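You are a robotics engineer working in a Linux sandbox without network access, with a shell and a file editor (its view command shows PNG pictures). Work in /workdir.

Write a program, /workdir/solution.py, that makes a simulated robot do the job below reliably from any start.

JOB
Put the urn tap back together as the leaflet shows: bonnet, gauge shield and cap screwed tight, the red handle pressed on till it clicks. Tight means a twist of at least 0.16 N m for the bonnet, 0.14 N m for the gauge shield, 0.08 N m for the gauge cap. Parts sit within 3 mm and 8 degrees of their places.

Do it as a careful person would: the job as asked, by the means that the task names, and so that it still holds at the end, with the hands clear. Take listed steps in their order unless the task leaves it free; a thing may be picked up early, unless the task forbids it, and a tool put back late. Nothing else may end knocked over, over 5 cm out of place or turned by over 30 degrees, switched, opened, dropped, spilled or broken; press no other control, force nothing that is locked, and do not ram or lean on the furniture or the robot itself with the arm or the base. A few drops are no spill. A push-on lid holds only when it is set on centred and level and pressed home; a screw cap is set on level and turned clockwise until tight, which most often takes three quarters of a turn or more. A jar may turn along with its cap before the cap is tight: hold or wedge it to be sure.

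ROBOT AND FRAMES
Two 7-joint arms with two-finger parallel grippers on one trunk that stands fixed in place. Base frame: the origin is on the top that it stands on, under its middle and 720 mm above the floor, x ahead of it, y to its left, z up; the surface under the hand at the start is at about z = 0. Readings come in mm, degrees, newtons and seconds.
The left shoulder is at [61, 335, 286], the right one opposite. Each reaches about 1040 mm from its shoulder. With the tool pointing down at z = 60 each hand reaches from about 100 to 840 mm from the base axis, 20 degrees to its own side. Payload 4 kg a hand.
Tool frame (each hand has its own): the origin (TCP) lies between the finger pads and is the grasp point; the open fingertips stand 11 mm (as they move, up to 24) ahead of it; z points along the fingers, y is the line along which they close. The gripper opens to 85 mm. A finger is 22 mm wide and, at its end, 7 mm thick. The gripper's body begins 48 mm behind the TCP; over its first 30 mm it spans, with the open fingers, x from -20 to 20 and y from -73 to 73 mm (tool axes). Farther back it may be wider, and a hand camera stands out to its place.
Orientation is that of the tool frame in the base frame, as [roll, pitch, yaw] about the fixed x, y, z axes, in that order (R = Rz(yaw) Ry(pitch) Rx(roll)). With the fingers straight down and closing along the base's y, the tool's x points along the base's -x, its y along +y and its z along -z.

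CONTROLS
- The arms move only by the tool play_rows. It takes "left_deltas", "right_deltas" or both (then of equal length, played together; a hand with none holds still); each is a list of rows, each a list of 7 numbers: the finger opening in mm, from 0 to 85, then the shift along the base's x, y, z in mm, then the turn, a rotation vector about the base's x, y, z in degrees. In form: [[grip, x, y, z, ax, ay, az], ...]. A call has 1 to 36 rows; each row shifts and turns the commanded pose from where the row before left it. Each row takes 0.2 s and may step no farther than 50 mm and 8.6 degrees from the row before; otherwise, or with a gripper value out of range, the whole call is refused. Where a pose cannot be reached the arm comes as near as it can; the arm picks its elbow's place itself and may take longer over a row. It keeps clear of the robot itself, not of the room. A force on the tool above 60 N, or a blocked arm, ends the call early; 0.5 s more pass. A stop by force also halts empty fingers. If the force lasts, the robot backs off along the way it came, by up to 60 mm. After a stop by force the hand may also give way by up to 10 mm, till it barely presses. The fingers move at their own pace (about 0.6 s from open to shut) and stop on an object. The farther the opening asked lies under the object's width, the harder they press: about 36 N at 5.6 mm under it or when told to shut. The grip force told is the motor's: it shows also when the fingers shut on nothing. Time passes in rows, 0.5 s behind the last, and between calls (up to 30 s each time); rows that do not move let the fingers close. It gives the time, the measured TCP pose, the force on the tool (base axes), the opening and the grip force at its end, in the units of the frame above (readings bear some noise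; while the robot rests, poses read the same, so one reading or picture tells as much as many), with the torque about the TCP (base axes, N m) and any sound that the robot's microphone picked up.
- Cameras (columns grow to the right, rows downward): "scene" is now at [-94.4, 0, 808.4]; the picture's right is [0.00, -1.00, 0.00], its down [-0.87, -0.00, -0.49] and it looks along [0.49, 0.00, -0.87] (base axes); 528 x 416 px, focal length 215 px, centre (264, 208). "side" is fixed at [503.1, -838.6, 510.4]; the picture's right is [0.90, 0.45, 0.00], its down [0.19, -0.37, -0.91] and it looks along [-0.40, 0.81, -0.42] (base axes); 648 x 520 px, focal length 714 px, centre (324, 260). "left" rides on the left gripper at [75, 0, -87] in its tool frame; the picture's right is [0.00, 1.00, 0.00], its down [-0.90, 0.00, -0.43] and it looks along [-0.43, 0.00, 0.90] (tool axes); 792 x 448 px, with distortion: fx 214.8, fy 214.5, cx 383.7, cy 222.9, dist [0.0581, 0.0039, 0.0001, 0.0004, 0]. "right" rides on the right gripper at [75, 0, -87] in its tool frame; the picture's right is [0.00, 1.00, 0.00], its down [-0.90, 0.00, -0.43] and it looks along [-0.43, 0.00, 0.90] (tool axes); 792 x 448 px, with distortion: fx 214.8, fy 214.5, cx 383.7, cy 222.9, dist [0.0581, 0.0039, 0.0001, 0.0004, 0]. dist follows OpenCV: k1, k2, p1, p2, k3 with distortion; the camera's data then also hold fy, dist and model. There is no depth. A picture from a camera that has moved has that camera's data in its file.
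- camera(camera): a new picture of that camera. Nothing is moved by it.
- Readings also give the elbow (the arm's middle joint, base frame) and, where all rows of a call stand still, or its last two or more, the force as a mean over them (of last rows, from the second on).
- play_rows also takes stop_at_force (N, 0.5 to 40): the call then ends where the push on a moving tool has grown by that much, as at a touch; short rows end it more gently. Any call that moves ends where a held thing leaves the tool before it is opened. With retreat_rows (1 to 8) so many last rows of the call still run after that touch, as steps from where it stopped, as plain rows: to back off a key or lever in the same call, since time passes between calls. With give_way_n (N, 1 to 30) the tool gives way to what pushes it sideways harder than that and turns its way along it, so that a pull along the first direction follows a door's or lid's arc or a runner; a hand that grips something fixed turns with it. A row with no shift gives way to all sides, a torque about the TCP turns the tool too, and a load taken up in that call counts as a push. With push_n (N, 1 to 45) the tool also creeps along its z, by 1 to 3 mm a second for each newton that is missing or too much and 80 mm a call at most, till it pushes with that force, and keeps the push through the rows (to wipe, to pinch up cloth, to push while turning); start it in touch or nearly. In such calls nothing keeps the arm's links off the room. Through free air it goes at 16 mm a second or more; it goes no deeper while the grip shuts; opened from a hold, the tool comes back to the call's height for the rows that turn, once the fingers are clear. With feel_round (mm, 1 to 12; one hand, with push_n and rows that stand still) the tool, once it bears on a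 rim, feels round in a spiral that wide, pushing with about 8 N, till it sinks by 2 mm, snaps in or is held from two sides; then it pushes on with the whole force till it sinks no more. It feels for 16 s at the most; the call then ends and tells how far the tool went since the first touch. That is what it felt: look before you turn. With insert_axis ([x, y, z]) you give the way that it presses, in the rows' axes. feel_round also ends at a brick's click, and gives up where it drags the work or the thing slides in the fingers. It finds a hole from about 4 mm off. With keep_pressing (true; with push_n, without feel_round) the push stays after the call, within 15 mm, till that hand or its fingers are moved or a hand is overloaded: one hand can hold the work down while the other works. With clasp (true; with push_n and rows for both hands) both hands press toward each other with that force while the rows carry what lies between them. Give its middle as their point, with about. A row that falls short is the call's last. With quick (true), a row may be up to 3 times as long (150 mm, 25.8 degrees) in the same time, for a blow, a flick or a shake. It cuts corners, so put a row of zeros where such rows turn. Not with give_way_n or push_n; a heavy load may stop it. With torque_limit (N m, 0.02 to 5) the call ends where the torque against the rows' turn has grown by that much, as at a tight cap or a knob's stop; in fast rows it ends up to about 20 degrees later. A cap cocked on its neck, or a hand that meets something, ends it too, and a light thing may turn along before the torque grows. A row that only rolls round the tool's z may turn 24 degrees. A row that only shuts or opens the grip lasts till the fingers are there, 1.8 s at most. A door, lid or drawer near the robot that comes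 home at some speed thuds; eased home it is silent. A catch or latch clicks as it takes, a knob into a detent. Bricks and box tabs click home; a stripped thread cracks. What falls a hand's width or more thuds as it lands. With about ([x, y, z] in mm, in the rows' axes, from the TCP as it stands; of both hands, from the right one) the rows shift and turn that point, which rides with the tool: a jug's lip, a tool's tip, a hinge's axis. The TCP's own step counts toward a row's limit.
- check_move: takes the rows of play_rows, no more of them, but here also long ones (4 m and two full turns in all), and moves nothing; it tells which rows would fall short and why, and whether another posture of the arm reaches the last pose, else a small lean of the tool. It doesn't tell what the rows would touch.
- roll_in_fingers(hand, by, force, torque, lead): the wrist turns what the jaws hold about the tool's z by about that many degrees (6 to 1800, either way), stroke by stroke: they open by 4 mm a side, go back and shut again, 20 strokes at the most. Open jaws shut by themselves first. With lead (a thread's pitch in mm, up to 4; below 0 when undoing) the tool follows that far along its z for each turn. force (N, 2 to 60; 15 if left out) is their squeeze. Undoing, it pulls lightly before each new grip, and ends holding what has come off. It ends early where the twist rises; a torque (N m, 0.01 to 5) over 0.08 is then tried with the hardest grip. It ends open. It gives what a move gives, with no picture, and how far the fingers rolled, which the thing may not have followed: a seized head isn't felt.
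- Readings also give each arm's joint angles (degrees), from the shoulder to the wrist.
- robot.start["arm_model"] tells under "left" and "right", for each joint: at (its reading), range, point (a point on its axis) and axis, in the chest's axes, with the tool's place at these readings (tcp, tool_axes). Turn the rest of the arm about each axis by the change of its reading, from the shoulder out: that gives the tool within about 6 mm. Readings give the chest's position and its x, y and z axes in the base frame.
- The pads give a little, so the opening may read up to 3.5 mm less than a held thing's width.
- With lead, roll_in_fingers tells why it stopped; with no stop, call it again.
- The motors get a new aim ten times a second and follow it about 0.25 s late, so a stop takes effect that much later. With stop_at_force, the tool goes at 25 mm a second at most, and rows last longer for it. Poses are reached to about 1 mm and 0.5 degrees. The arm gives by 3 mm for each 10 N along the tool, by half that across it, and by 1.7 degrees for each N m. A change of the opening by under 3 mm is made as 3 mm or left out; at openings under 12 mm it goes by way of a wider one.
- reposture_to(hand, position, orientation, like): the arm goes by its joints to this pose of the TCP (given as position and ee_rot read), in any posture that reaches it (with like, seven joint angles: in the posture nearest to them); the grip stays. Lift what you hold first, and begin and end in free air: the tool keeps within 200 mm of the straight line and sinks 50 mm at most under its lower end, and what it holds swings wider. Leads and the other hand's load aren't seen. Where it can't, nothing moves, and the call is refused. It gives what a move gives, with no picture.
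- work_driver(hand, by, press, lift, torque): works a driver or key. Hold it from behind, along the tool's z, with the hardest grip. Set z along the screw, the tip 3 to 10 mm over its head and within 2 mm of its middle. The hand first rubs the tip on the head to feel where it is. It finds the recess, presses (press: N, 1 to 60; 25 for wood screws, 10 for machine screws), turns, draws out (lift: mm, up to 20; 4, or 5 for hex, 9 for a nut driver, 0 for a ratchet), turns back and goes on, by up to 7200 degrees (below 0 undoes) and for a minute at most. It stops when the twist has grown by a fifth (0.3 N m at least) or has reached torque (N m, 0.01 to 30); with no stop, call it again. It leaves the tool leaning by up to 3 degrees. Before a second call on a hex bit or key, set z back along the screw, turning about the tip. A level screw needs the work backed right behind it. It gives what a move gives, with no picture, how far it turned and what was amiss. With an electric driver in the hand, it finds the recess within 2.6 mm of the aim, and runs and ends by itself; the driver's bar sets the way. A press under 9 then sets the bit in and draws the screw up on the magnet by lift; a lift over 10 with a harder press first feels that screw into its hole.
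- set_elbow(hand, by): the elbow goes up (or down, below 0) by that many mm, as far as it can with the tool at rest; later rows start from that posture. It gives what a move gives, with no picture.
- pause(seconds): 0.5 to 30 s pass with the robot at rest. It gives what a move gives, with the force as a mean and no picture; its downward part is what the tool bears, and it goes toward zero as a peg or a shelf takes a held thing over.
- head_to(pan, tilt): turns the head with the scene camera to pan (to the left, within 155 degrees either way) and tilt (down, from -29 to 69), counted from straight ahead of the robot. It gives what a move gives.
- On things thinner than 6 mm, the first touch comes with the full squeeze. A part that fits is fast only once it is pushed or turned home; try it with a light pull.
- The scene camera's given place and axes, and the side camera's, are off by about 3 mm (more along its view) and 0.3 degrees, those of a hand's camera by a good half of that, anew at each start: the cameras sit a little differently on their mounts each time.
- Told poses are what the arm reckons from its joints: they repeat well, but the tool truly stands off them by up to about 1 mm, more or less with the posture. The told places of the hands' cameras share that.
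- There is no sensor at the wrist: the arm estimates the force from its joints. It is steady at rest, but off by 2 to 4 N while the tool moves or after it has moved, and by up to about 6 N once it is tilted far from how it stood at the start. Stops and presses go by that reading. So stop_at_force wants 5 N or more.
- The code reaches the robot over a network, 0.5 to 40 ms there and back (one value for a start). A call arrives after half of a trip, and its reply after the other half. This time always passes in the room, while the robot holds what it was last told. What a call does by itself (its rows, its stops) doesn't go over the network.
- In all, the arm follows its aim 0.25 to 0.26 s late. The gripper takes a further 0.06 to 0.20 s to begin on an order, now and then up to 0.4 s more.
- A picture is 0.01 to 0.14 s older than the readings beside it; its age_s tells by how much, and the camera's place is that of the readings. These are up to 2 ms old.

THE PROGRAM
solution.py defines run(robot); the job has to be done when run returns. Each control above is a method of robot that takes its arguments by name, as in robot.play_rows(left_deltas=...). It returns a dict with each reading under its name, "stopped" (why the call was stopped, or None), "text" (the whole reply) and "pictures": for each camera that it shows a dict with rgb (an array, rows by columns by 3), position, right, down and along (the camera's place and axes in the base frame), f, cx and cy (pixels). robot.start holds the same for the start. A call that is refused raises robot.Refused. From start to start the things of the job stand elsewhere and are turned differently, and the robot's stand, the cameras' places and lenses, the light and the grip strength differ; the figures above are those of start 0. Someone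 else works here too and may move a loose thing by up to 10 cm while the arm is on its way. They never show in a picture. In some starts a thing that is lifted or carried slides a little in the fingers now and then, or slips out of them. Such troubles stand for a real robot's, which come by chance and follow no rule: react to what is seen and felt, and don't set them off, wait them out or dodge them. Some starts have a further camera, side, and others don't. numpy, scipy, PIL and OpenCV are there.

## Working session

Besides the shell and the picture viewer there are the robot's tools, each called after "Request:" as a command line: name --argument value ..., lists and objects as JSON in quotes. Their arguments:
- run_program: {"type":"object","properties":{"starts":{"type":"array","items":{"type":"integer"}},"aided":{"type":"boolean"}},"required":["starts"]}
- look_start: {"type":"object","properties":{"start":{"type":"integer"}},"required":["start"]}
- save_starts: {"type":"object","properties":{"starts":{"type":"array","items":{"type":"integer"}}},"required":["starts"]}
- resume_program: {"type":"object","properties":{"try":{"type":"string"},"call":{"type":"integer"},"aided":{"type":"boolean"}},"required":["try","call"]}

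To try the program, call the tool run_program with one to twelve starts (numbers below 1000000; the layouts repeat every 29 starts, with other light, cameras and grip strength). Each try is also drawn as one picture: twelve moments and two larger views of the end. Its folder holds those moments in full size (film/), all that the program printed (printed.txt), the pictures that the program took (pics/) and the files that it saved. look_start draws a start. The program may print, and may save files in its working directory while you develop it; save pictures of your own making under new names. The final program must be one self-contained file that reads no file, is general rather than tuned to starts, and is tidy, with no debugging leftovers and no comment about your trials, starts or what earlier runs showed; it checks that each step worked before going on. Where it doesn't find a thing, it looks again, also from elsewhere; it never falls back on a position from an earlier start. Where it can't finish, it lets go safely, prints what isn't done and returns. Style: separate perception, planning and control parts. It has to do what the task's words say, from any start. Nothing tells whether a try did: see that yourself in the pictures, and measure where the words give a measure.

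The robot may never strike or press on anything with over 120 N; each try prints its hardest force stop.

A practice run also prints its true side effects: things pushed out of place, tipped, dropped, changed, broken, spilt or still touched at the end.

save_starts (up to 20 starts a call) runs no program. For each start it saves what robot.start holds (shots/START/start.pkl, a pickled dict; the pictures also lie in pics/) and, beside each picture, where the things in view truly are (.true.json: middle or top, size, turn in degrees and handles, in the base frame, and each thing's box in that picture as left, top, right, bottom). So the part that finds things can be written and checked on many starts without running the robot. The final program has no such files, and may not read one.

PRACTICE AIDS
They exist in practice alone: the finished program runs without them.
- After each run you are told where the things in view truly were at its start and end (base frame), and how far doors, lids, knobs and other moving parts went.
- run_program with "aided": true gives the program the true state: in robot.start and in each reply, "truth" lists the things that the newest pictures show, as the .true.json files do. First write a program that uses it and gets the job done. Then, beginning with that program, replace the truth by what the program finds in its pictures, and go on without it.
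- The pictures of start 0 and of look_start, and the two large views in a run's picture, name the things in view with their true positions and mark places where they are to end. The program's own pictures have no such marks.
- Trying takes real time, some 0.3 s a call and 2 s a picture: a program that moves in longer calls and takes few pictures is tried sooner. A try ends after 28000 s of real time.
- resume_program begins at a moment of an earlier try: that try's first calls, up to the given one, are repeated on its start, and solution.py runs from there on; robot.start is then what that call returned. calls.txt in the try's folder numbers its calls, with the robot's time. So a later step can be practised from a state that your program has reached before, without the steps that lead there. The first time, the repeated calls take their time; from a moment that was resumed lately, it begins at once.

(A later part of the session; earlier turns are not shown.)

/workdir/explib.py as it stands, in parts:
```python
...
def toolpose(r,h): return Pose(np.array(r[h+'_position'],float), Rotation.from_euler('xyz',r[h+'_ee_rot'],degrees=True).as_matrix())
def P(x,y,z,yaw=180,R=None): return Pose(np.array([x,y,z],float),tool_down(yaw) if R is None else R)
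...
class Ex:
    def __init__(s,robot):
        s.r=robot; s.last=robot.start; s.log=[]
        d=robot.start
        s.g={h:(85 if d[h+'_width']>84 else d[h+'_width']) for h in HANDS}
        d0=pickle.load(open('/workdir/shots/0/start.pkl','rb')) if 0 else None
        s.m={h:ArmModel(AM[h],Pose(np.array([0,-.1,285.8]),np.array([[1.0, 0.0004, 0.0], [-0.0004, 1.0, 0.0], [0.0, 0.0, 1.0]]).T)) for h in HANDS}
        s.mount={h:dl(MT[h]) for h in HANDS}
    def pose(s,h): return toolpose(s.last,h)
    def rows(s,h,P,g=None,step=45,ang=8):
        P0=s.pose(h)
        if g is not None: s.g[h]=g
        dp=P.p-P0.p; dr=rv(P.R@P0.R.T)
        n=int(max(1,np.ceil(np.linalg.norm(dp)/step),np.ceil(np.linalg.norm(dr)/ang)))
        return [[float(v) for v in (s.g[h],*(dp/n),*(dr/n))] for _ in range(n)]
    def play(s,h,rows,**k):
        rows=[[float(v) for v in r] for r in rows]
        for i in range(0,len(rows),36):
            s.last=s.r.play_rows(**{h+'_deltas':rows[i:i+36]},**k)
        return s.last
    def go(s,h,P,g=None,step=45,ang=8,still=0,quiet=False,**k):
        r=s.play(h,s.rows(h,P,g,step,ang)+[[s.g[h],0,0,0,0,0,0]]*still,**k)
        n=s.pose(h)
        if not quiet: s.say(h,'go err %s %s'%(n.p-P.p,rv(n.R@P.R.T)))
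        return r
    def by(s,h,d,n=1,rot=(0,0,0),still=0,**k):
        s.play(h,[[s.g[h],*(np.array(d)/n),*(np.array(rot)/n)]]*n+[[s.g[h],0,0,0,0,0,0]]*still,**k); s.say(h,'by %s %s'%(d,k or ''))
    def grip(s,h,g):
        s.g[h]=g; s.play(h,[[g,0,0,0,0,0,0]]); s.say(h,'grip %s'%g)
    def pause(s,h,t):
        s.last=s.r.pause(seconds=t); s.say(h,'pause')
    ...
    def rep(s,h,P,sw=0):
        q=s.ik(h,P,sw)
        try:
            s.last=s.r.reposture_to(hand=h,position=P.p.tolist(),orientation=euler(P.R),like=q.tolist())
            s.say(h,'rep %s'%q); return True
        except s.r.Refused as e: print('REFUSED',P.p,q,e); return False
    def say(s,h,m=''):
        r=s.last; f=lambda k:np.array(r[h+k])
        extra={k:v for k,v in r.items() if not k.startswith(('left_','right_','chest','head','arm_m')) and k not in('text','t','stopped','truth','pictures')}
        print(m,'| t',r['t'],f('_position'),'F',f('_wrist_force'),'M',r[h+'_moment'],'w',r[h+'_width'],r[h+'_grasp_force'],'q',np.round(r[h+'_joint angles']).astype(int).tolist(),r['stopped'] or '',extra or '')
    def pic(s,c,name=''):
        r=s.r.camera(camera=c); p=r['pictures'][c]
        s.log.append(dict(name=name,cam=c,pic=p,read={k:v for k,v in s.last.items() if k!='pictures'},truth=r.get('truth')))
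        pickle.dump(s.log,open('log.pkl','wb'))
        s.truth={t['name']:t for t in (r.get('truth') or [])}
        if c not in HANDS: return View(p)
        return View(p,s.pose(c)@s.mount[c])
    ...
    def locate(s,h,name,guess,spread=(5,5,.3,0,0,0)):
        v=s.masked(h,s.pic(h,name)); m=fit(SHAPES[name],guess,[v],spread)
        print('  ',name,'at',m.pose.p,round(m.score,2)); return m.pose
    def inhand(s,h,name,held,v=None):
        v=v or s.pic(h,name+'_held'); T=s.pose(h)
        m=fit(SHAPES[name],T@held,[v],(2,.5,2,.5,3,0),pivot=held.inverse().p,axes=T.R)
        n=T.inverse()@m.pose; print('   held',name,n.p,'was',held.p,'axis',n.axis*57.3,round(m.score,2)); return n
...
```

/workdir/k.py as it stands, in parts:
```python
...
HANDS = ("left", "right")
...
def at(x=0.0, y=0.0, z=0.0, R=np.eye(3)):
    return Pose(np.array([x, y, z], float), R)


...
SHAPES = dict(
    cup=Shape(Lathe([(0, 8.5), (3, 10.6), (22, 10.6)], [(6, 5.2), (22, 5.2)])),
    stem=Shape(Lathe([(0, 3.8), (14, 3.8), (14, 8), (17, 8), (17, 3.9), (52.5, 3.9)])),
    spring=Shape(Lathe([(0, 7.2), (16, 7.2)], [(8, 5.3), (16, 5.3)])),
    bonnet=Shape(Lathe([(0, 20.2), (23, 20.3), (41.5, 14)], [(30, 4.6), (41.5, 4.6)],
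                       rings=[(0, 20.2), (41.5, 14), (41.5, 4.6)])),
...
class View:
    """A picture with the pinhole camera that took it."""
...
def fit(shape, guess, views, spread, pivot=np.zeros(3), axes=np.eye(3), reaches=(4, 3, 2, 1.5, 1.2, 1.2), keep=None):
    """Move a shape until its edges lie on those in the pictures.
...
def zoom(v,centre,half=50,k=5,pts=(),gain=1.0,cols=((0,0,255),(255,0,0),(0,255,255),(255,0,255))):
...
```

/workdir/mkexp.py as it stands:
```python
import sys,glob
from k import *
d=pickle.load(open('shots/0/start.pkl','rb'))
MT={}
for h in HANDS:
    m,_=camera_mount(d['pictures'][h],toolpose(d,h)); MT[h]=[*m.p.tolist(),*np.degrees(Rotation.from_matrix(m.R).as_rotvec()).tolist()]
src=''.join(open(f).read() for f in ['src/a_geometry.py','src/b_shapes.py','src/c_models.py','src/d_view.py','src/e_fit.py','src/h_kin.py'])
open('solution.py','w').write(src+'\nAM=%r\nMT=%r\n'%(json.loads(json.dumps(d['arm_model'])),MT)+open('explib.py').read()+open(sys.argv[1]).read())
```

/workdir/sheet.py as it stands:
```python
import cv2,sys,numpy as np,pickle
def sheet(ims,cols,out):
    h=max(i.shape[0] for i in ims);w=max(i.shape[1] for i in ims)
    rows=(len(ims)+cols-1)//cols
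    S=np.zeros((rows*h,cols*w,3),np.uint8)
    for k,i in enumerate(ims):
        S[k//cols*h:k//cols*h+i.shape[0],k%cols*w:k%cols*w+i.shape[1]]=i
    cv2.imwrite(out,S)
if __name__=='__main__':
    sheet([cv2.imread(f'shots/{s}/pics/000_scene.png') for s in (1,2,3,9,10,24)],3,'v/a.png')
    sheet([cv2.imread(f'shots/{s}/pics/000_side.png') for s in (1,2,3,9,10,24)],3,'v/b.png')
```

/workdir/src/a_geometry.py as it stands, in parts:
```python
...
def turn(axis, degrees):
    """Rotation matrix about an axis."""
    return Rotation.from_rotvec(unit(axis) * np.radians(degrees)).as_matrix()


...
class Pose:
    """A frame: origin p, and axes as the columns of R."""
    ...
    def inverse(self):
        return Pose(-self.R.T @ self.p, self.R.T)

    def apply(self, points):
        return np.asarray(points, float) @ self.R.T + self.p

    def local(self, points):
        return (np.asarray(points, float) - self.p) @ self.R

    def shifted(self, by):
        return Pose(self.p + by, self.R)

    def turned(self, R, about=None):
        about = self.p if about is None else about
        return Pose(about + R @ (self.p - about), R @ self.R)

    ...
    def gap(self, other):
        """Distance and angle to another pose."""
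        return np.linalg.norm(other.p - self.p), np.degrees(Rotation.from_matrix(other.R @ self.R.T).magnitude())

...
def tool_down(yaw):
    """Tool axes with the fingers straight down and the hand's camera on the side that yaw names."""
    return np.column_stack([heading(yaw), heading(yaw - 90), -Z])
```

View /workdir/runs/007_start0/film.png

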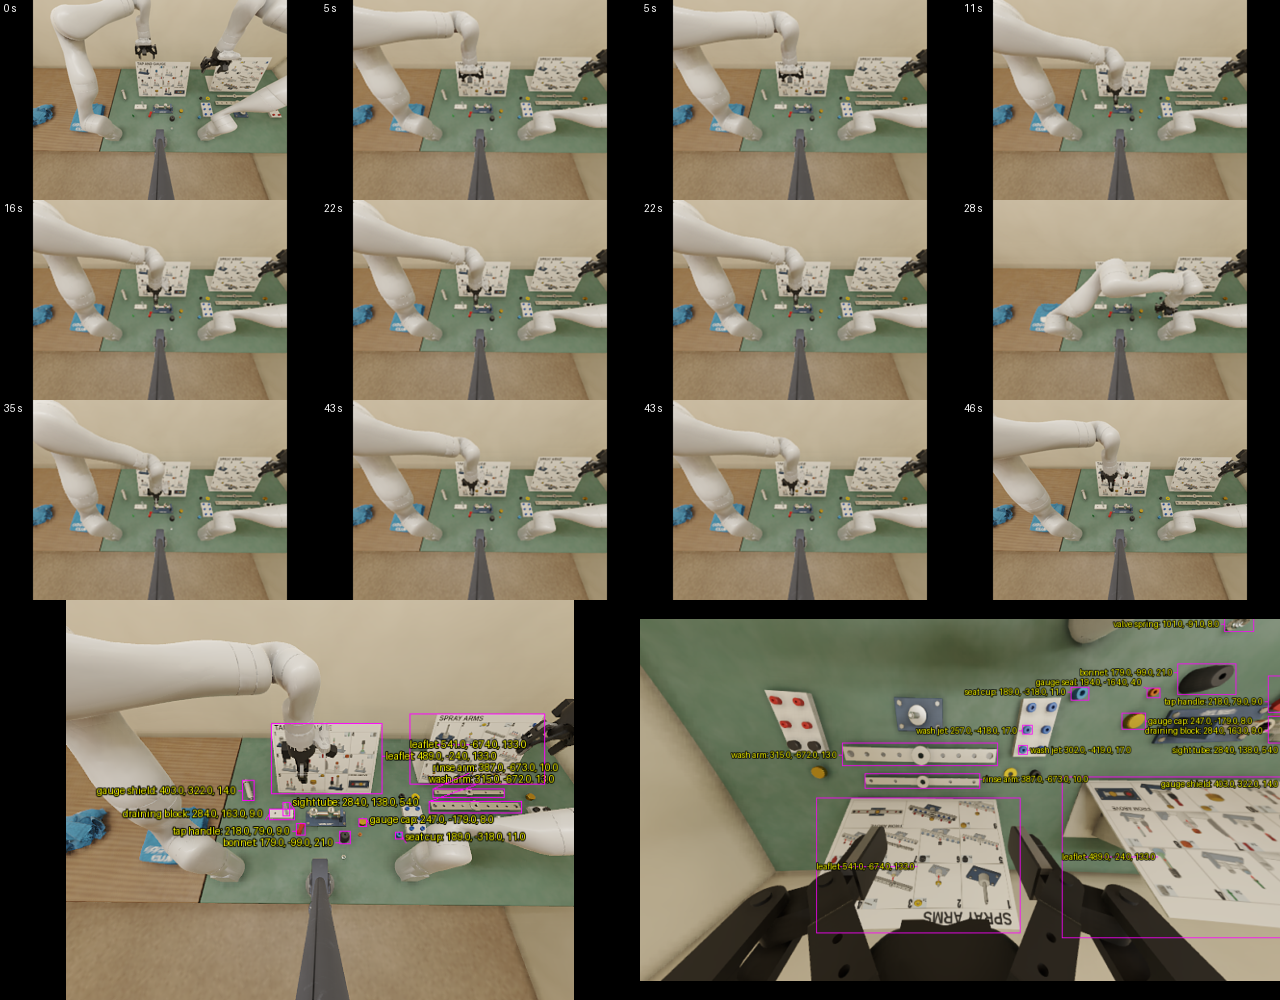

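```bash
cd /workdir && sed -i "s/and k not in('text','t','stopped','truth','pictures')}/and 'allow a turn' not in k and k not in('text','t','stopped','truth','pictures')}/" explib.py && cat > e3.py <<'E'
TAP0=Pose(np.array([266,23.3,0]),turn(Z,-90.8))
def run(robot):
    x=Ex(robot); h='left'
    x.go('right',P(300,-600,380))
    x.go(h,P(330,50,300)); x.go(h,P(266,23,200,270))
    def pos(): return np.array(x.last[h+'_position'])
    for d in ((.3,0,0),(0,.3,0),(0,0,-.3),(0,0,0)):
        L=[pos()]
        for i in range(8): x.play(h,[[85,*d,0,0,0]]); L.append(pos())
        print(d,np.array(L).T)
    print(x.last['text'])
    tap=x.tap(h,TAP0)
    x.go(h,P(200,-300,200,330)); x.go(h,P(200,-318,110,330))
    cup=x.locate(h,'cup',at(189,-318))
    G=Pose(cup.p+[0,0,35],tool_down(330))
    x.go(h,G.shifted([0,0,40]),g=45); x.locate(h,'cup',cup); x.go(h,G,step=15); x.go(h,G)
    x.grip(h,19); held=x.pose(h).inverse()@cup
    x.inhand(h,'cup',held)
    x.by(h,(10,0,130),4); held=x.inhand(h,'cup',held)
    x.go(h,P(266,23,165,270)); x.go(h,P(266,23,145,270))
    v=x.pic(h,'hover'); held=x.inhand(h,'cup',held,v); tap=x.tap(h,tap,('cup',held),v)
    T=x.pose(h); part=T@held
    x.go(h,T.shifted(tap.p+[0,0,76]-part.p),step=15)
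    x.go(h,T.shifted(tap.p+[0,0,76]-part.p),step=15)
    x.pic(h,'over'); x.pic('side')
    x.by(h,(0,0,-20),20,stop_at_force=6); print('cup bottom',(x.pose(h)@held).p); x.pause(h,.5)
    x.pic(h,'in'); x.grip(h,35); x.by(h,(0,0,60),3); x.locate(h,'cup',at(*tap.p[:2],60),(2,2,3,0,0,0))
E
python3 mkexp.py e3.py
```

```text
(no output)
```

Request:
run_program --starts '[0]' --aided true

```text
start 0: the program ran to its end; ended at 54 s after 60 calls; force stops 0; side effects: none; picture: runs/008_start0/film.png
truly, at the start (base frame, mm): seat cup middle [189.0, -318.0, 11.0], turned 25.0 degrees; valve stem middle [200.0, 214.0, 26.0], turned -23.0 degrees; valve spring middle [101.0, -91.0, 8.0], turned -131.0 degrees; gauge seal middle [194.0, -164.0, 4.0], turned -141.0 degrees; sight tube middle [284.0, 138.0, 54.0], turned -91.0 degrees; bonnet middle [179.0, -99.0, 21.0], turned -130.0 degrees; tap handle middle [218.0, 79.0, 9.0], turned 73.0 degrees; gauge shield middle [403.0, 322.0, 14.0], turned -158.0 degrees; gauge cap middle [247.0, -179.0, 8.0], turned 151.0 degrees; leaflet middle [489.0, -24.0, 133.0], turned -91.0 degrees; wash jet middle [303.0, -375.0, 17.0], turned -91.0 degrees; spacer bush middle [371.0, -367.0, 8.0], turned -91.0 degrees; wash jet middle [258.0, -374.0, 17.0], turned -91.0 degrees; wash jet middle [302.0, -419.0, 17.0], turned -91.0 degrees; wash jet middle [257.0, -418.0, 17.0], turned -91.0 degrees; wash jet middle [213.0, -373.0, 17.0], turned -91.0 degrees
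truly, at the end (base frame, mm): seat cup middle [264.0, 24.0, 69.0], turned -28.0 degrees; valve spring middle [101.0, -91.0, 8.0], turned -131.0 degrees; gauge seal middle [194.0, -164.0, 4.0], turned -141.0 degrees; sight tube middle [284.0, 138.0, 54.0], turned -91.0 degrees; bonnet middle [179.0, -99.0, 21.0], turned -130.0 degrees; tap handle middle [218.0, 79.0, 9.0], turned 73.0 degrees; gauge shield middle [403.0, 322.0, 14.0], turned -158.0 degrees; gauge cap middle [247.0, -179.0, 8.0], turned 151.0 degrees; draining block middle [284.0, 163.0, 9.0], turned -91.0 degrees; leaflet middle [489.0, -24.0, 133.0], turned -91.0 degrees; wash arm middle [315.0, -672.0, 13.0], turned -91.0 degrees; leaflet middle [541.0, -674.0, 133.0], turned -91.0 degrees; rinse arm middle [387.0, -673.0, 10.0], turned -91.0 degrees; wash jet middle [302.0, -419.0, 17.0], turned -91.0 degrees; wash jet middle [257.0, -418.0, 17.0], turned -91.0 degrees; wash jet middle [212.0, -417.0, 17.0], turned -91.0 degrees
 0. ] 0.89
go err [ 0.   0.6 -0.3] [-0.  -0.2  0.2] | t 37.4 [ 188.2 -318.3   74.7] F [ 0.  -0.3  1. ] M [0.12, -0.02, 0.07] w 45.4 0.0 q [79, 60, 1, 50, -1, 70, -49]  
   cup at [ 187.9 -318.7   -0. ] 0.92
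go err [-0.1 -0.2  1. ] [-0.   0.4 -0.3] | t 38.6 [ 188.1 -319.1   36. ] F [-0.2  0.3  0.5] M [-0.15, 0.04, -0.04] w 45.4 0.0 q [79, 63, 1, 51, -1, 66, -48]  
go err [ 0.7  0.2 -0.9] [ 0.  -0.1  0.2] | t 39.3 [ 188.9 -318.7   34.1] F [-0.6 -0.1  0.4] M [-0.13, -0.09, 0.0] w 45.4 0.0 q [79, 63, 1, 51, -1, 65, -48]  
grip 19 | t 40.6 [ 189.  -318.7   34.3] F [-0.4 -0.1  0.7] M [-0.11, -0.07, 0.0] w 18.4 2.6 q [79, 63, 1, 51, -1, 65, -48]  
   held cup [ 0.9  1.6 31.7] was [-0.6  0.7 34.3] axis [  0.1  -0.3 -57.3] 0.52
by (10, 0, 130)  | t 42.0 [ 198.9 -318.2  165. ] F [ 0.2  0.1 -0.6] M [-0.05, 0.06, 0.05] w 18.7 2.7 q [78, 57, 1, 41, -1, 82, -48]  
   held cup [ 0.7  1.7 32.1] was [-0.6  0.7 34.3] axis [ -0.1  -0.4 -57.3] 0.57
go err [-0.2 -0.5 -0.9] [ 0.   0.2 -0.1] | t 44.5 [265.8  22.5 164.1] F [-0.9 -1.4 -0.3] M [0.11, -0.1, 0.02] w 18.7 2.9 q [42, 20, -18, 112, 8, 49, 26]  
go err [-0.4 -0.3 -0.3] [-0.3 -0.1  0. ] | t 45.3 [265.6  22.7 144.7] F [-0.3  0.6 -0.6] M [-0.01, -0.07, 0.16] w 18.7 2.8 q [43, 22, -17, 114, 9, 44, 25]  
   held cup [ 0.7  1.7 31.8] was [ 0.7  1.7 32.1] axis [  1.3  -0.3 -57.3] 0.53
   tap [265.8  23.2   0.5] [ -0.   -0.  -90.7] 0.81
go err [-0.1 -0.4  0.5] [ 0.  -0.  -0.1] | t 46.6 [267.4  23.6 108.8] F [-0.7  0.2  0.9] M [-0.07, -0.08, 0.13] w 18.7 2.4 q [44, 26, -16, 117, 11, 38, 23]  
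go err [ 0.1 -0.2  0.7] [0. 0. 0.] | t 47.4 [267.6  23.8 109. ] F [-0.7  0.2  0.9] M [-0.08, -0.09, 0.13] w 18.7 2.6 q [44, 26, -16, 117, 11, 38, 23]  
by (0, 0, -20) {'stop_at_force': 6} | t 51.1 [267.4  23.9  96.4] F [-0.1 -0.6  2.4] M [-0.13, 0.0, 0.12] w 18.4 2.2 q [44, 28, -16, 118, 12, 36, 22] stopped in row 14 (left hand): the held thing left the tool; the commanded pose is now the measured one {'stopped in row 14 (left hand)': 'the held thing left the tool; the commanded pose is now the measured one'}
cup bottom [265.8  23.1  64.6]
pause | t 52.1 [267.4  23.9  96.4] F [-0.2 -0.2  2. ] M [-0.12, 0.01, 0.11] w 18.4 2.7 q [44, 28, -16, 118, 12, 36, 22]  
grip 35 | t 53.1 [267.4  23.9  96.4] F [0.2 0.2 1.8] M [-0.09, -0.03, 0.11] w 35.3 0.0 q [44, 28, -16, 118, 12, 36, 22]  
by (0, 0, 60)  | t 54.2 [267.8  23.8 157.4] F [-0.5  0.3 -1.6] M [-0.14, -0.07, 0.0] w 35.3 0.0 q [41, 21, -18, 114, 9, 47, 26]  
   cup at [264.6  23.8  57.5] 0.77
```

```bash
cd /workdir && head -c 5500 runs/008_start0/printed.txt
```

```text
go err [ 0.5 -0.3  0.9] [ 0. -0. -0.] | t 2.7 [ 300.5 -600.3  380.9] F [1.7 0.8 0. ] M [-0.08, 0.56, 0.14] w 85.3 0.1 q [84, -54, 57, 87, 50, 118, 168]  
go err [ 1.  -0.3 -0.1] [ 0.  -0.1  0.1] | t 5.0 [331.   49.7 299.9] F [-0.2  0.5  0.1] M [-0.06, -0.04, 0.21] w 85.3 0.1 q [17, 16, -37, 93, 10, 74, 124]  
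go err [0.2 1.  0. ] [-0.2  0.  -0.1] | t 8.1 [266.2  24.  200. ] F [0.  0.4 0.4] M [-0.02, -0.02, 0.17] w 85.3 0.0 q [38, 17, -22, 109, 7, 55, 26]  
(0.3, 0, 0) [[266.2 265.6 265.7 266.5 266.4 266.4 266.4 267.9 267.8]
 [ 24.   23.4  23.4  23.6  23.6  23.6  23.6  23.6  23.6]
 [200.  200.3 200.4 200.4 200.3 200.4 200.4 200.5 200.4]]
(0, 0.3, 0) [[267.8 267.8 267.8 267.8 267.5 267.5 267.5 267.5 267.5]
 [ 23.6  23.6  23.6  23.6  24.8  24.7  24.8  25.7  25.6]
 [200.4 200.5 200.5 200.4 200.2 200.2 200.2 200.5 200.6]]
(0, 0, -0.3) [[267.5 267.5 267.5 267.5 267.6 267.6 267.6 267.7 267.6]
 [ 25.6  25.7  25.7  25.7  25.6  25.7  25.7  25.6  25.7]
 [200.6 200.6 200.6 200.6 199.3 199.3 199.4 198.3 198.3]]
(0, 0, 0) [[267.6 267.7 267.7 267.7 267.7 267.7 267.7 267.7 267.7]
 [ 25.7  25.7  25.7  25.7  25.7  25.7  25.7  25.7  25.7]
 [198.3 198.3 198.3 198.3 198.3 198.3 198.3 198.3 198.3]]
t: 32.4
left_position: [267.7, 25.7, 198.3]
left_ee_rot: [180.0, -0.3, -90.2]
left_wrist_force: [0.0, 0.2, 0.9]
left_mean force: [0.0, 0.15, 0.88]
left_moment: [-0.14, -0.07, 0.12]
left_width: 85.3
left_grasp_force: 0.1
left_joint angles: [38.1, 17.0, -21.7, 109.8, 7.4, 54.4, 26.9]
left_elbow: [158.0, 260.1, 689.1]
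right_position: [300.5, -600.3, 380.8]
right_ee_rot: [180.0, 0.0, 180.0]
right_wrist_force: [1.7, 0.9, 0.0]
right_mean force: [1.65, 0.79, 0.01]
right_moment: [-0.08, 0.58, 0.14]
right_width: 85.3
right_grasp_force: 0.0
right_joint angles: [83.6, -53.5, 57.2, 87.3, 49.6, 117.5, 167.7]
right_elbow: [30.9, -663.7, 541.1]
left joints allow a turn about the tool's z of: [210.0, -220.0]
chest position: [0.0, -0.1, 285.8]
chest axes: [[1.0, 0.0, 0.0], [0.0, 1.0, 0.0], [0.0, 0.0, 1.0]]
head pan, tilt: [0.0, 60.9]
   tap [265.9  23.4   0.2] [ -0.1  -0.1 -90.7] 0.76
go err [-1.1  0.7 -0.3] [ 0.1 -0.2 -0.2] | t 34.9 [ 198.9 -299.3  199.7] F [-1.8  0.9  0.3] M [-0.16, -0.3, 0.02] w 85.3 0.0 q [78, 52, 1, 44, -1, 84, -47]  
go err [ 0.7 -1.1  0.2] [0.1 0.3 0.2] | t 36.1 [ 200.7 -319.1  110.2] F [-1.6  1.3  0.8] M [-0.18, -0.14, 0.11] w 85.3 0.2 q [78, 59, 1, 46, -1, 75, -47]  
   cup at [ 188.2 -318.9    0. ] 0.89
go err [ 0.   0.6 -0.3] [-0.  -0.2  0.2] | t 37.4 [ 188.2 -318.3   74.7] F [ 0.  -0.3  1. ] M [0.12, -0.02, 0.07] w 45.4 0.0 q [79, 60, 1, 50, -1, 70, -49]  
   cup at [ 187.9 -318.7   -0. ] 0.92
go err [-0.1 -0.2  1. ] [-0.   0.4 -0.3] | t 38.6 [ 188.1 -319.1   36. ] F [-0.2  0.3  0.5] M [-0.15, 0.04, -0.04] w 45.4 0.0 q [79, 63, 1, 51, -1, 66, -48]  
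go err [ 0.7  0.2 -0.9] [ 0.  -0.1  0.2] | t 39.3 [ 188.9 -318.7   34.1] F [-0.6 -0.1  0.4] M [-0.13, -0.09, 0.0] w 45.4 0.0 q [79, 63, 1, 51, -1, 65, -48]  
grip 19 | t 40.6 [ 189.  -318.7   34.3] F [-0.4 -0.1  0.7] M [-0.11, -0.07, 0.0] w 18.4 2.6 q [79, 63, 1, 51, -1, 65, -48]  
   held cup [ 0.9  1.6 31.7] was [-0.6  0.7 34.3] axis [  0.1  -0.3 -57.3] 0.52
by (10, 0, 130)  | t 42.0 [ 198.9 -318.2  165. ] F [ 0.2  0.1 -0.6] M [-0.05, 0.06, 0.05] w 18.7 2.7 q [78, 57, 1, 41, -1, 82, -48]  
   held cup [ 0.7  1.7 32.1] was [-0.6  0.7 34.3] axis [ -0.1  -0.4 -57.3] 0.57
go err [-0.2 -0.5 -0.9] [ 0.   0.2 -0.1] | t 44.5 [265.8  22.5 164.1] F [-0.9 -1.4 -0.3] M [0.11, -0.1, 0.02] w 18.7 2.9 q [42, 20, -18, 112, 8, 49, 26]  
go err [-0.4 -0.3 -0.3] [-0.3 -0.1  0. ] | t 45.3 [265.6  22.7 144.7] F [-0.3  0.6 -0.6] M [-0.01, -0.07, 0.16] w 18.7 2.8 q [43, 22, -17, 114, 9, 44, 25]  
   held cup [ 0.7  1.7 31.8] was [ 0.7  1.7 32.1] axis [  1.3  -0.3 -57.3] 0.53
   tap [265.8  23.2   0.5] [ -0.   -0.  -90.7] 0.81
go err [-0.1 -0.4  0.5] [ 0.  -0.  -0.1] | t 46.6 [267.4  23.6 108.8] F [-0.7  0.2  0.9] M [-0.07, -0.08, 0.13] w 18.7 2.4 q [44, 26, -16, 117, 11, 38, 23]  
go err [ 0.1 -0.2  0.7] [0. 0. 0.] | t 47.4 [267.6  23.8 109. ] F [-0.7  0.2  0.9] M [-0.08, -0.09, 0.13] w 18.7 2.6 q [44, 26, -16, 117, 11, 38, 23]  
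by (0, 0, -20) {'stop_at_force': 6} | t 51.1 [267.4  23.9  96.4] F [-0.1 -0.6  2.4] M [-0.13, 0.0, 0.12] w 18.4 2.2 q [44, 28, -16, 118, 12, 36, 22] stopped in row 14 (left hand): the held thing left the tool; the commanded pose is now the measured one {'stopped in row 14 (left hand)': 'the held thing left the tool; the commanded pose is now the measured one'}
cup bottom [265.8  23.1  64.6]
pause | t 52.1 [267.4  23.9  96.4] F [-0.2 -0.2  2. ] M [-0.12, 0.01, 0.11] w 18.4 2.7 q [44, 28, -16, 118, 12, 36, 22]  
grip 35 | t 53.1 [267.4  23.9  96.4] F [0.2 0.2 1.8] M [-0.09, -0.03, 0.11] w 35.3 0.0 q [44, 28, -16, 118, 12, 36, 22]  
by (0, 0, 60)  | t 54.2 [267.8  23.8 157.4] F [-0.5  0.3 -1.6] M [-0.14, -0.07, 0.0] w 35.3 0.0 q [41, 21, -18, 114, 9, 47, 26]  
   cup at [264.6  23.8  57.5] 0.77
```

```bash
cd /workdir && cat > show.py <<'E'
from k import *
import importlib.util
def load(run):
    return pickle.load(open(glob.glob(f'runs/{run}*/log.pkl')[0],'rb'))
if __name__=='__main__':
    L=load(sys.argv[1]); ims=[]
    print([(i,l['name']) for i,l in enumerate(L)])
    for i in sys.argv[2:]:
        l=L[int(i)]; v=View(l['pic'])
        if l['cam'] in HANDS: im=zoom(v,(384,255),(80,80),3,gain=1.3)[::-1,::-1].copy()
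        else: im=zoom(v,(266,0,110),(80,80),3)
        cv2.putText(im,f'{i} {l["name"]}',(5,20),0,.6,(255,255,255),2); ims.append(im)
    sheet(ims,min(len(ims),4),'v/a.png')
E
python3 show.py 008 2 3 4 5 6 7 8 9
```

```text
[(0, 'tap'), (1, 'cup'), (2, 'cup'), (3, 'cup_held'), (4, 'cup_held'), (5, 'hover'), (6, 'over'), (7, ''), (8, 'in'), (9, 'cup')]
```

View /workdir/v/a.png

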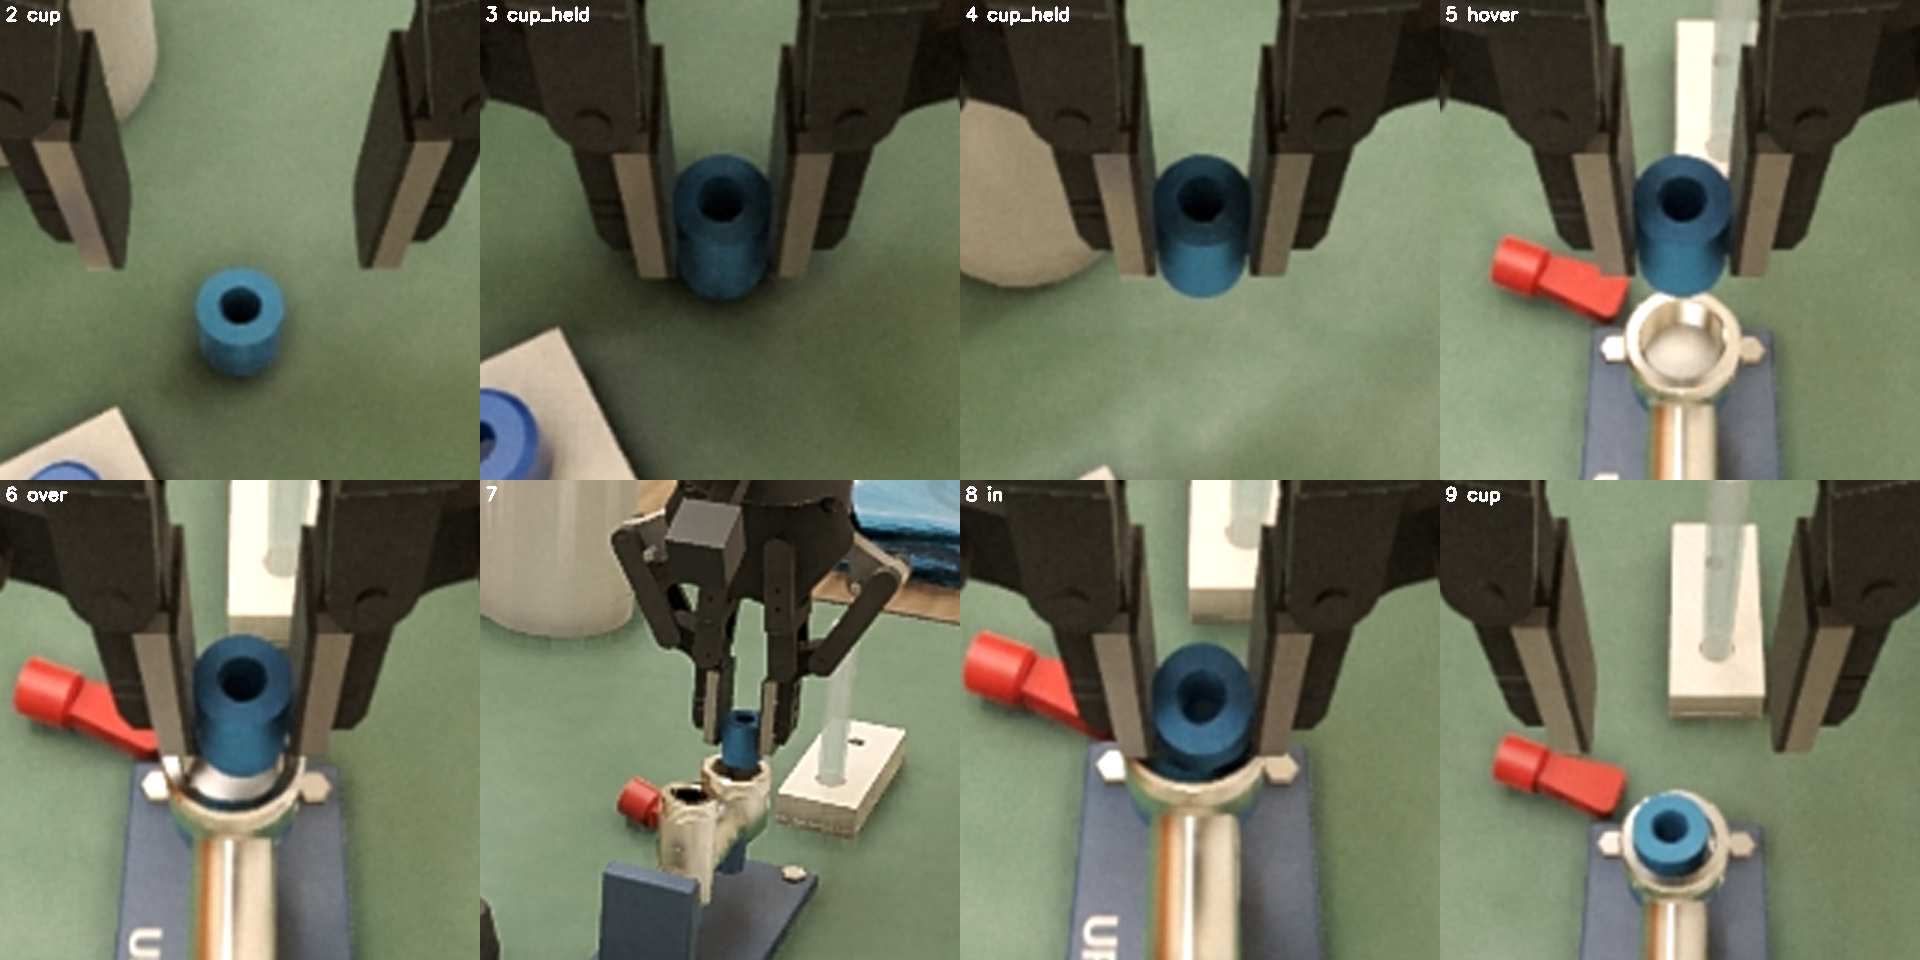

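```bash
cd /workdir && python3 - <<'E'
s=open('explib.py').read()
s=s.replace("        s.mount={","        s.aim={h:toolpose(d,h) for h in HANDS}\n        s.mount={")
s=s.replace("        P0=s.pose(h)\n        if g","        P0=s.aim[h]\n        if g")
s=s.replace("""rows[i:i+36]},**k)
        return s.last""","""rows[i:i+36]},**k)
        for r in rows: s.aim[h]=s.aim[h].shifted(r[1:4]).turned(Rotation.from_rotvec(np.radians(r[4:])).as_matrix())
        d,a=s.aim[h].gap(s.pose(h))
        if s.last['stopped'] or d>3 or a>2 or 'push_n' in k: s.aim[h]=s.pose(h)
        return s.last""")
s=s.replace("s.say(h,'rep %s'%q); return True","s.aim[h]=P; s.say(h,'rep %s'%q); return True")
s=s.replace("""        m=fit(SHAPES[name],T@held,[v],(2,.5,2,.5,3,0),pivot=held.inverse().p,axes=T.R)""","""        w=s.last[h+'_width']; H=held
        m=fit(SHAPES[name],T@held,[v],(1,.15,1.5,.3,2,0),pivot=held.inverse().p,axes=T.R,reaches=(2.5,2,1.5,1.2),keep=lambda p:(abs(H.apply(p)[:,1])<w/2-1)|(H.apply(p)[:,2]>32))""")
s+='''
    def take(s,h,name,xy,tips,yaw,wide,shut,z=0,lift=130):
        G=P(*xy,z+tips+24.3,yaw)
        s.go(h,P(*xy,max(s.aim[h].p[2],G.p[2]+60),yaw),g=wide,quiet=True); s.go(h,G.shifted([0,0,60]),quiet=True)
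        part=s.locate(h,name,at(*xy,z)); G=P(*part.p[:2],G.p[2],yaw)
        s.go(h,G,step=15); s.grip(h,shut)
        held=s.pose(h).inverse()@part; held=Pose(held.p*[1,0,1],held.R)
        s.by(h,(0,0,lift),4); return s.inhand(h,name,held)
    def over(s,h,name,held,tap,x,z,yaw,gap=35):
        goal=tap.apply([x,0,z]); T=P(0,0,0,yaw); T=T.shifted(goal+[0,0,gap]-(T@held).p)
        s.go(h,P(*T.p[:2],max(s.aim[h].p[2],T.p[2]),yaw),quiet=True); s.go(h,T,quiet=True)
        v=s.pic(h,'hover'); held=s.inhand(h,name,held,v); tap=s.tap(h,tap,(name,held),v)
        T=T.shifted(tap.apply([x,0,z+3])-(T@held).p); s.go(h,T,step=10)
        print('   part bottom in tap',tap.local((s.pose(h)@held).p)); return held,tap
'''
open('explib.py','w').write(s)
E
cat > e4.py <<'E'
TAP0=Pose(np.array([266,23.3,0]),turn(Z,-90.8))
def run(robot):
    x=Ex(robot); h='left'
    x.go(h,P(267,24,300,270),g=85); x.go(h,P(330,560,380,270))
    h='right'; x.rep(h,P(330,-200,300,90))
    tap=TAP0
    x.go(h,P(260,150,200,90))
    held=x.take(h,'stem',(200,214),30,0,30,4)
    x.go(h,P(200,100,200,0),quiet=True)
    held,tap=x.over(h,'stem',held,tap,0,80,0)
    x.by(h,(0,0,-20),10,stop_at_force=5); print('bottom',tap.local((x.pose(h)@held).p)); x.pic(h,'in')
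    x.grip(h,25); x.by(h,(0,0,70),3); x.locate(h,'stem',at(*tap.p[:2],66),(2,2,3,2,2,0))
    x.go(h,P(230,-30,200,0),quiet=True)
    h='left'; x.go('right',P(330,-250,300,0));x.go('right',P(330,-560,380,0))
    x.go(h,P(300,0,250,270),quiet=True);x.go(h,P(150,-91,200,330),quiet=True)
    held=x.take(h,'spring',(101,-91),4,330,30,11,lift=150)
    held,tap=x.over(h,'spring',held,tap,0,119,270)
    x.pic(h,'over')
    x.by(h,(0,0,-42),14,stop_at_force=5); print('bottom',tap.local((x.pose(h)@held).p)); x.pic(h,'in')
    x.grip(h,30); x.by(h,(0,0,80),3); x.pic(h,'after'); x.pic('side')
    held=x.take(h,'bonnet',(179,-99),8,330,60,30,lift=160)
    held,tap=x.over(h,'bonnet',held,tap,0,119,270)
    x.pic(h,'over')
    for k in range(12):
        x.by(h,(0,0,-(22 if k==0 else 3)),(7 if k==0 else 2),stop_at_force=10,still=2); print('bottom',tap.local((x.pose(h)@held).p))
        if x.last['stopped']: break
    x.pic(h,'in'); x.pic('side')
E
python3 mkexp.py e4.py; tail -3 runs/008_start0/calls.txt | cut -c1-200
```

```text
58 53.1 s play_rows
59 54.2 s play_rows
60 54.2 s camera
```

Request:
resume_program --try "008_start0" --call 60 --aided true

```text
start 0: the program ran to its end; ended at 147 s after 70 calls; force stops 0; side effects: tap bonnet is still touched; picture: runs/009_start0/film.png
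truly, at the start (base frame, mm): seat cup middle [189.0, -318.0, 11.0], turned 25.0 degrees; valve stem middle [200.0, 214.0, 26.0], turned -23.0 degrees; valve spring middle [101.0, -91.0, 8.0], turned -131.0 degrees; gauge seal middle [194.0, -164.0, 4.0], turned -141.0 degrees; sight tube middle [284.0, 138.0, 54.0], turned -91.0 degrees; bonnet middle [179.0, -99.0, 21.0], turned -130.0 degrees; tap handle middle [218.0, 79.0, 9.0], turned 73.0 degrees; gauge shield middle [403.0, 322.0, 14.0], turned -158.0 degrees; gauge cap middle [247.0, -179.0, 8.0], turned 151.0 degrees; leaflet middle [489.0, -24.0, 133.0], turned -91.0 degrees; wash jet middle [303.0, -375.0, 17.0], turned -91.0 degrees; spacer bush middle [371.0, -367.0, 8.0], turned -91.0 degrees; wash jet middle [258.0, -374.0, 17.0], turned -91.0 degrees; wash jet middle [302.0, -419.0, 17.0], turned -91.0 degrees; wash jet middle [257.0, -418.0, 17.0], turned -91.0 degrees; wash jet middle [213.0, -373.0, 17.0], turned -91.0 degrees
truly, at the end (base frame, mm): valve stem middle [212.0, 14.0, 10.0], turned 52.0 degrees; gauge seal middle [194.0, -164.0, 4.0], turned -141.0 degrees; sight tube middle [284.0, 138.0, 54.0], turned -91.0 degrees; bonnet middle [265.0, 23.0, 91.0], turned 165.0 degrees; tap handle middle [218.0, 79.0, 9.0], turned 73.0 degrees; gauge shield middle [403.0, 322.0, 14.0], turned -158.0 degrees; gauge cap middle [247.0, -179.0, 8.0], turned 151.0 degrees; draining block middle [284.0, 163.0, 9.0], turned -91.0 degrees; leaflet middle [489.0, -24.0, 133.0], turned -91.0 degrees; leaflet middle [541.0, -674.0, 133.0], turned -91.0 degrees; wash arm middle [315.0, -672.0, 13.0], turned -91.0 degrees; wash jet middle [302.0, -419.0, 17.0], turned -91.0 degrees; rinse arm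 middle [387.0, -673.0, 10.0], turned -91.0 degrees; wash jet middle [257.0, -418.0, 17.0], turned -91.0 degrees; thrust washer middle [370.0, -432.0, 3.0], turned -91.0 degrees; wash jet middle [212.0, -417.0, 17.0], turned -91.0 degrees
 [ -0.4  -0.  -57.3] 0.72
   held bonnet [ 0.3  0.1 33.7] was [ 0.3  0.  33.7] axis [ -0.5  -0.1 -57.3] 0.78
   tap [265.8  24.2  -0.6] [ -0.    0.  -90.6] 0.66
go err [-1.2 -1.9  0.9] [0.1 0.  0.1] | t 129.8 [264.7  22.6 156. ] F [-1.  -0.5  0.3] M [0.0, -0.18, 0.16] w 40.3 32.5 q [42, 21, -18, 113, 9, 47, 25]  
   part bottom in tap [  1.8  -1.2 122.9]
by (0, 0, -22) {'stop_at_force': 10} | t 132.2 [264.8  22.5 134. ] F [-0.5  0.7  2.1] M [-0.06, -0.08, 0.15] w 40.3 32.3 q [43, 23, -17, 115, 10, 43, 24]  
bottom [  1.9  -1.1 100.9]
by (0, 0, -3) {'stop_at_force': 10} | t 133.5 [264.6  22.6 131.2] F [0.  0.9 1.9] M [-0.07, -0.04, 0.23] w 40.3 33.0 q [43, 24, -17, 115, 10, 42, 24]  
bottom [ 1.8 -1.3 98.1]
by (0, 0, -3) {'stop_at_force': 10} | t 134.9 [264.8  22.3 128.2] F [-0.1  0.5  1.4] M [-0.05, 0.02, 0.15] w 40.3 32.7 q [43, 24, -17, 116, 10, 42, 23]  
bottom [ 2.1 -1.1 95.1]
by (0, 0, -3) {'stop_at_force': 10} | t 136.2 [264.8  22.3 124.8] F [-0.2  0.4  1.9] M [-0.14, -0.06, 0.14] w 40.3 32.7 q [43, 24, -17, 116, 10, 41, 23]  
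bottom [ 2.1 -1.1 91.7]
by (0, 0, -3) {'stop_at_force': 10} | t 137.6 [264.9  22.3 122.1] F [-0.5  0.4  1.6] M [-0.07, -0.1, 0.12] w 40.3 33.0 q [44, 25, -17, 116, 11, 41, 23]  
bottom [ 2.1 -1.  89. ]
by (0, 0, -3) {'stop_at_force': 10} | t 138.9 [265.1  22.4 118.9] F [-0.8  0.8  1.9] M [-0.1, -0.17, 0.07] w 40.3 32.8 q [44, 25, -17, 116, 11, 40, 23]  
bottom [ 2.  -0.8 85.8]
by (0, 0, -3) {'stop_at_force': 10} | t 140.2 [265.2  22.5 116. ] F [-0.5  0.9  1.9] M [-0.07, -0.13, 0.1] w 40.3 32.1 q [44, 25, -16, 116, 11, 40, 23]  
bottom [ 1.9 -0.7 82.9]
by (0, 0, -3) {'stop_at_force': 10} | t 141.6 [264.7  22.7 113.2] F [-0.3  0.5  1.6] M [-0.08, -0.09, 0.09] w 40.3 32.6 q [44, 26, -16, 117, 11, 39, 22]  
bottom [ 1.7 -1.2 80.1]
by (0, 0, -3) {'stop_at_force': 10} | t 142.9 [264.9  22.9 110.1] F [-0.3  0.2  1.7] M [-0.09, -0.06, 0.09] w 40.3 32.3 q [44, 26, -16, 117, 11, 39, 22]  
bottom [ 1.5 -1.  77. ]
by (0, 0, -3) {'stop_at_force': 10} | t 144.2 [265.2  22.3 107.5] F [-0.2  0.8  2. ] M [-0.21, -0.1, 0.04] w 40.3 32.7 q [44, 26, -16, 117, 12, 38, 22]  
bottom [ 2.1 -0.7 74.4]
by (0, 0, -3) {'stop_at_force': 10} | t 145.6 [264.8  22.5 105.5] F [-0.3 -0.7  4.8] M [-0.09, -0.1, 0.07] w 40.3 32.8 q [44, 27, -16, 117, 12, 38, 22]  
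bottom [ 2.  -1.1 72.4]
by (0, 0, -3) {'stop_at_force': 10} | t 146.9 [265.2  22.9 105.1] F [ 0.   2.4 11.2] M [-0.17, -0.16, 0.06] w 39.6 30.9 q [44, 26, -16, 117, 12, 37, 22]  
bottom [ 1.7 -0.6 72. ]
```

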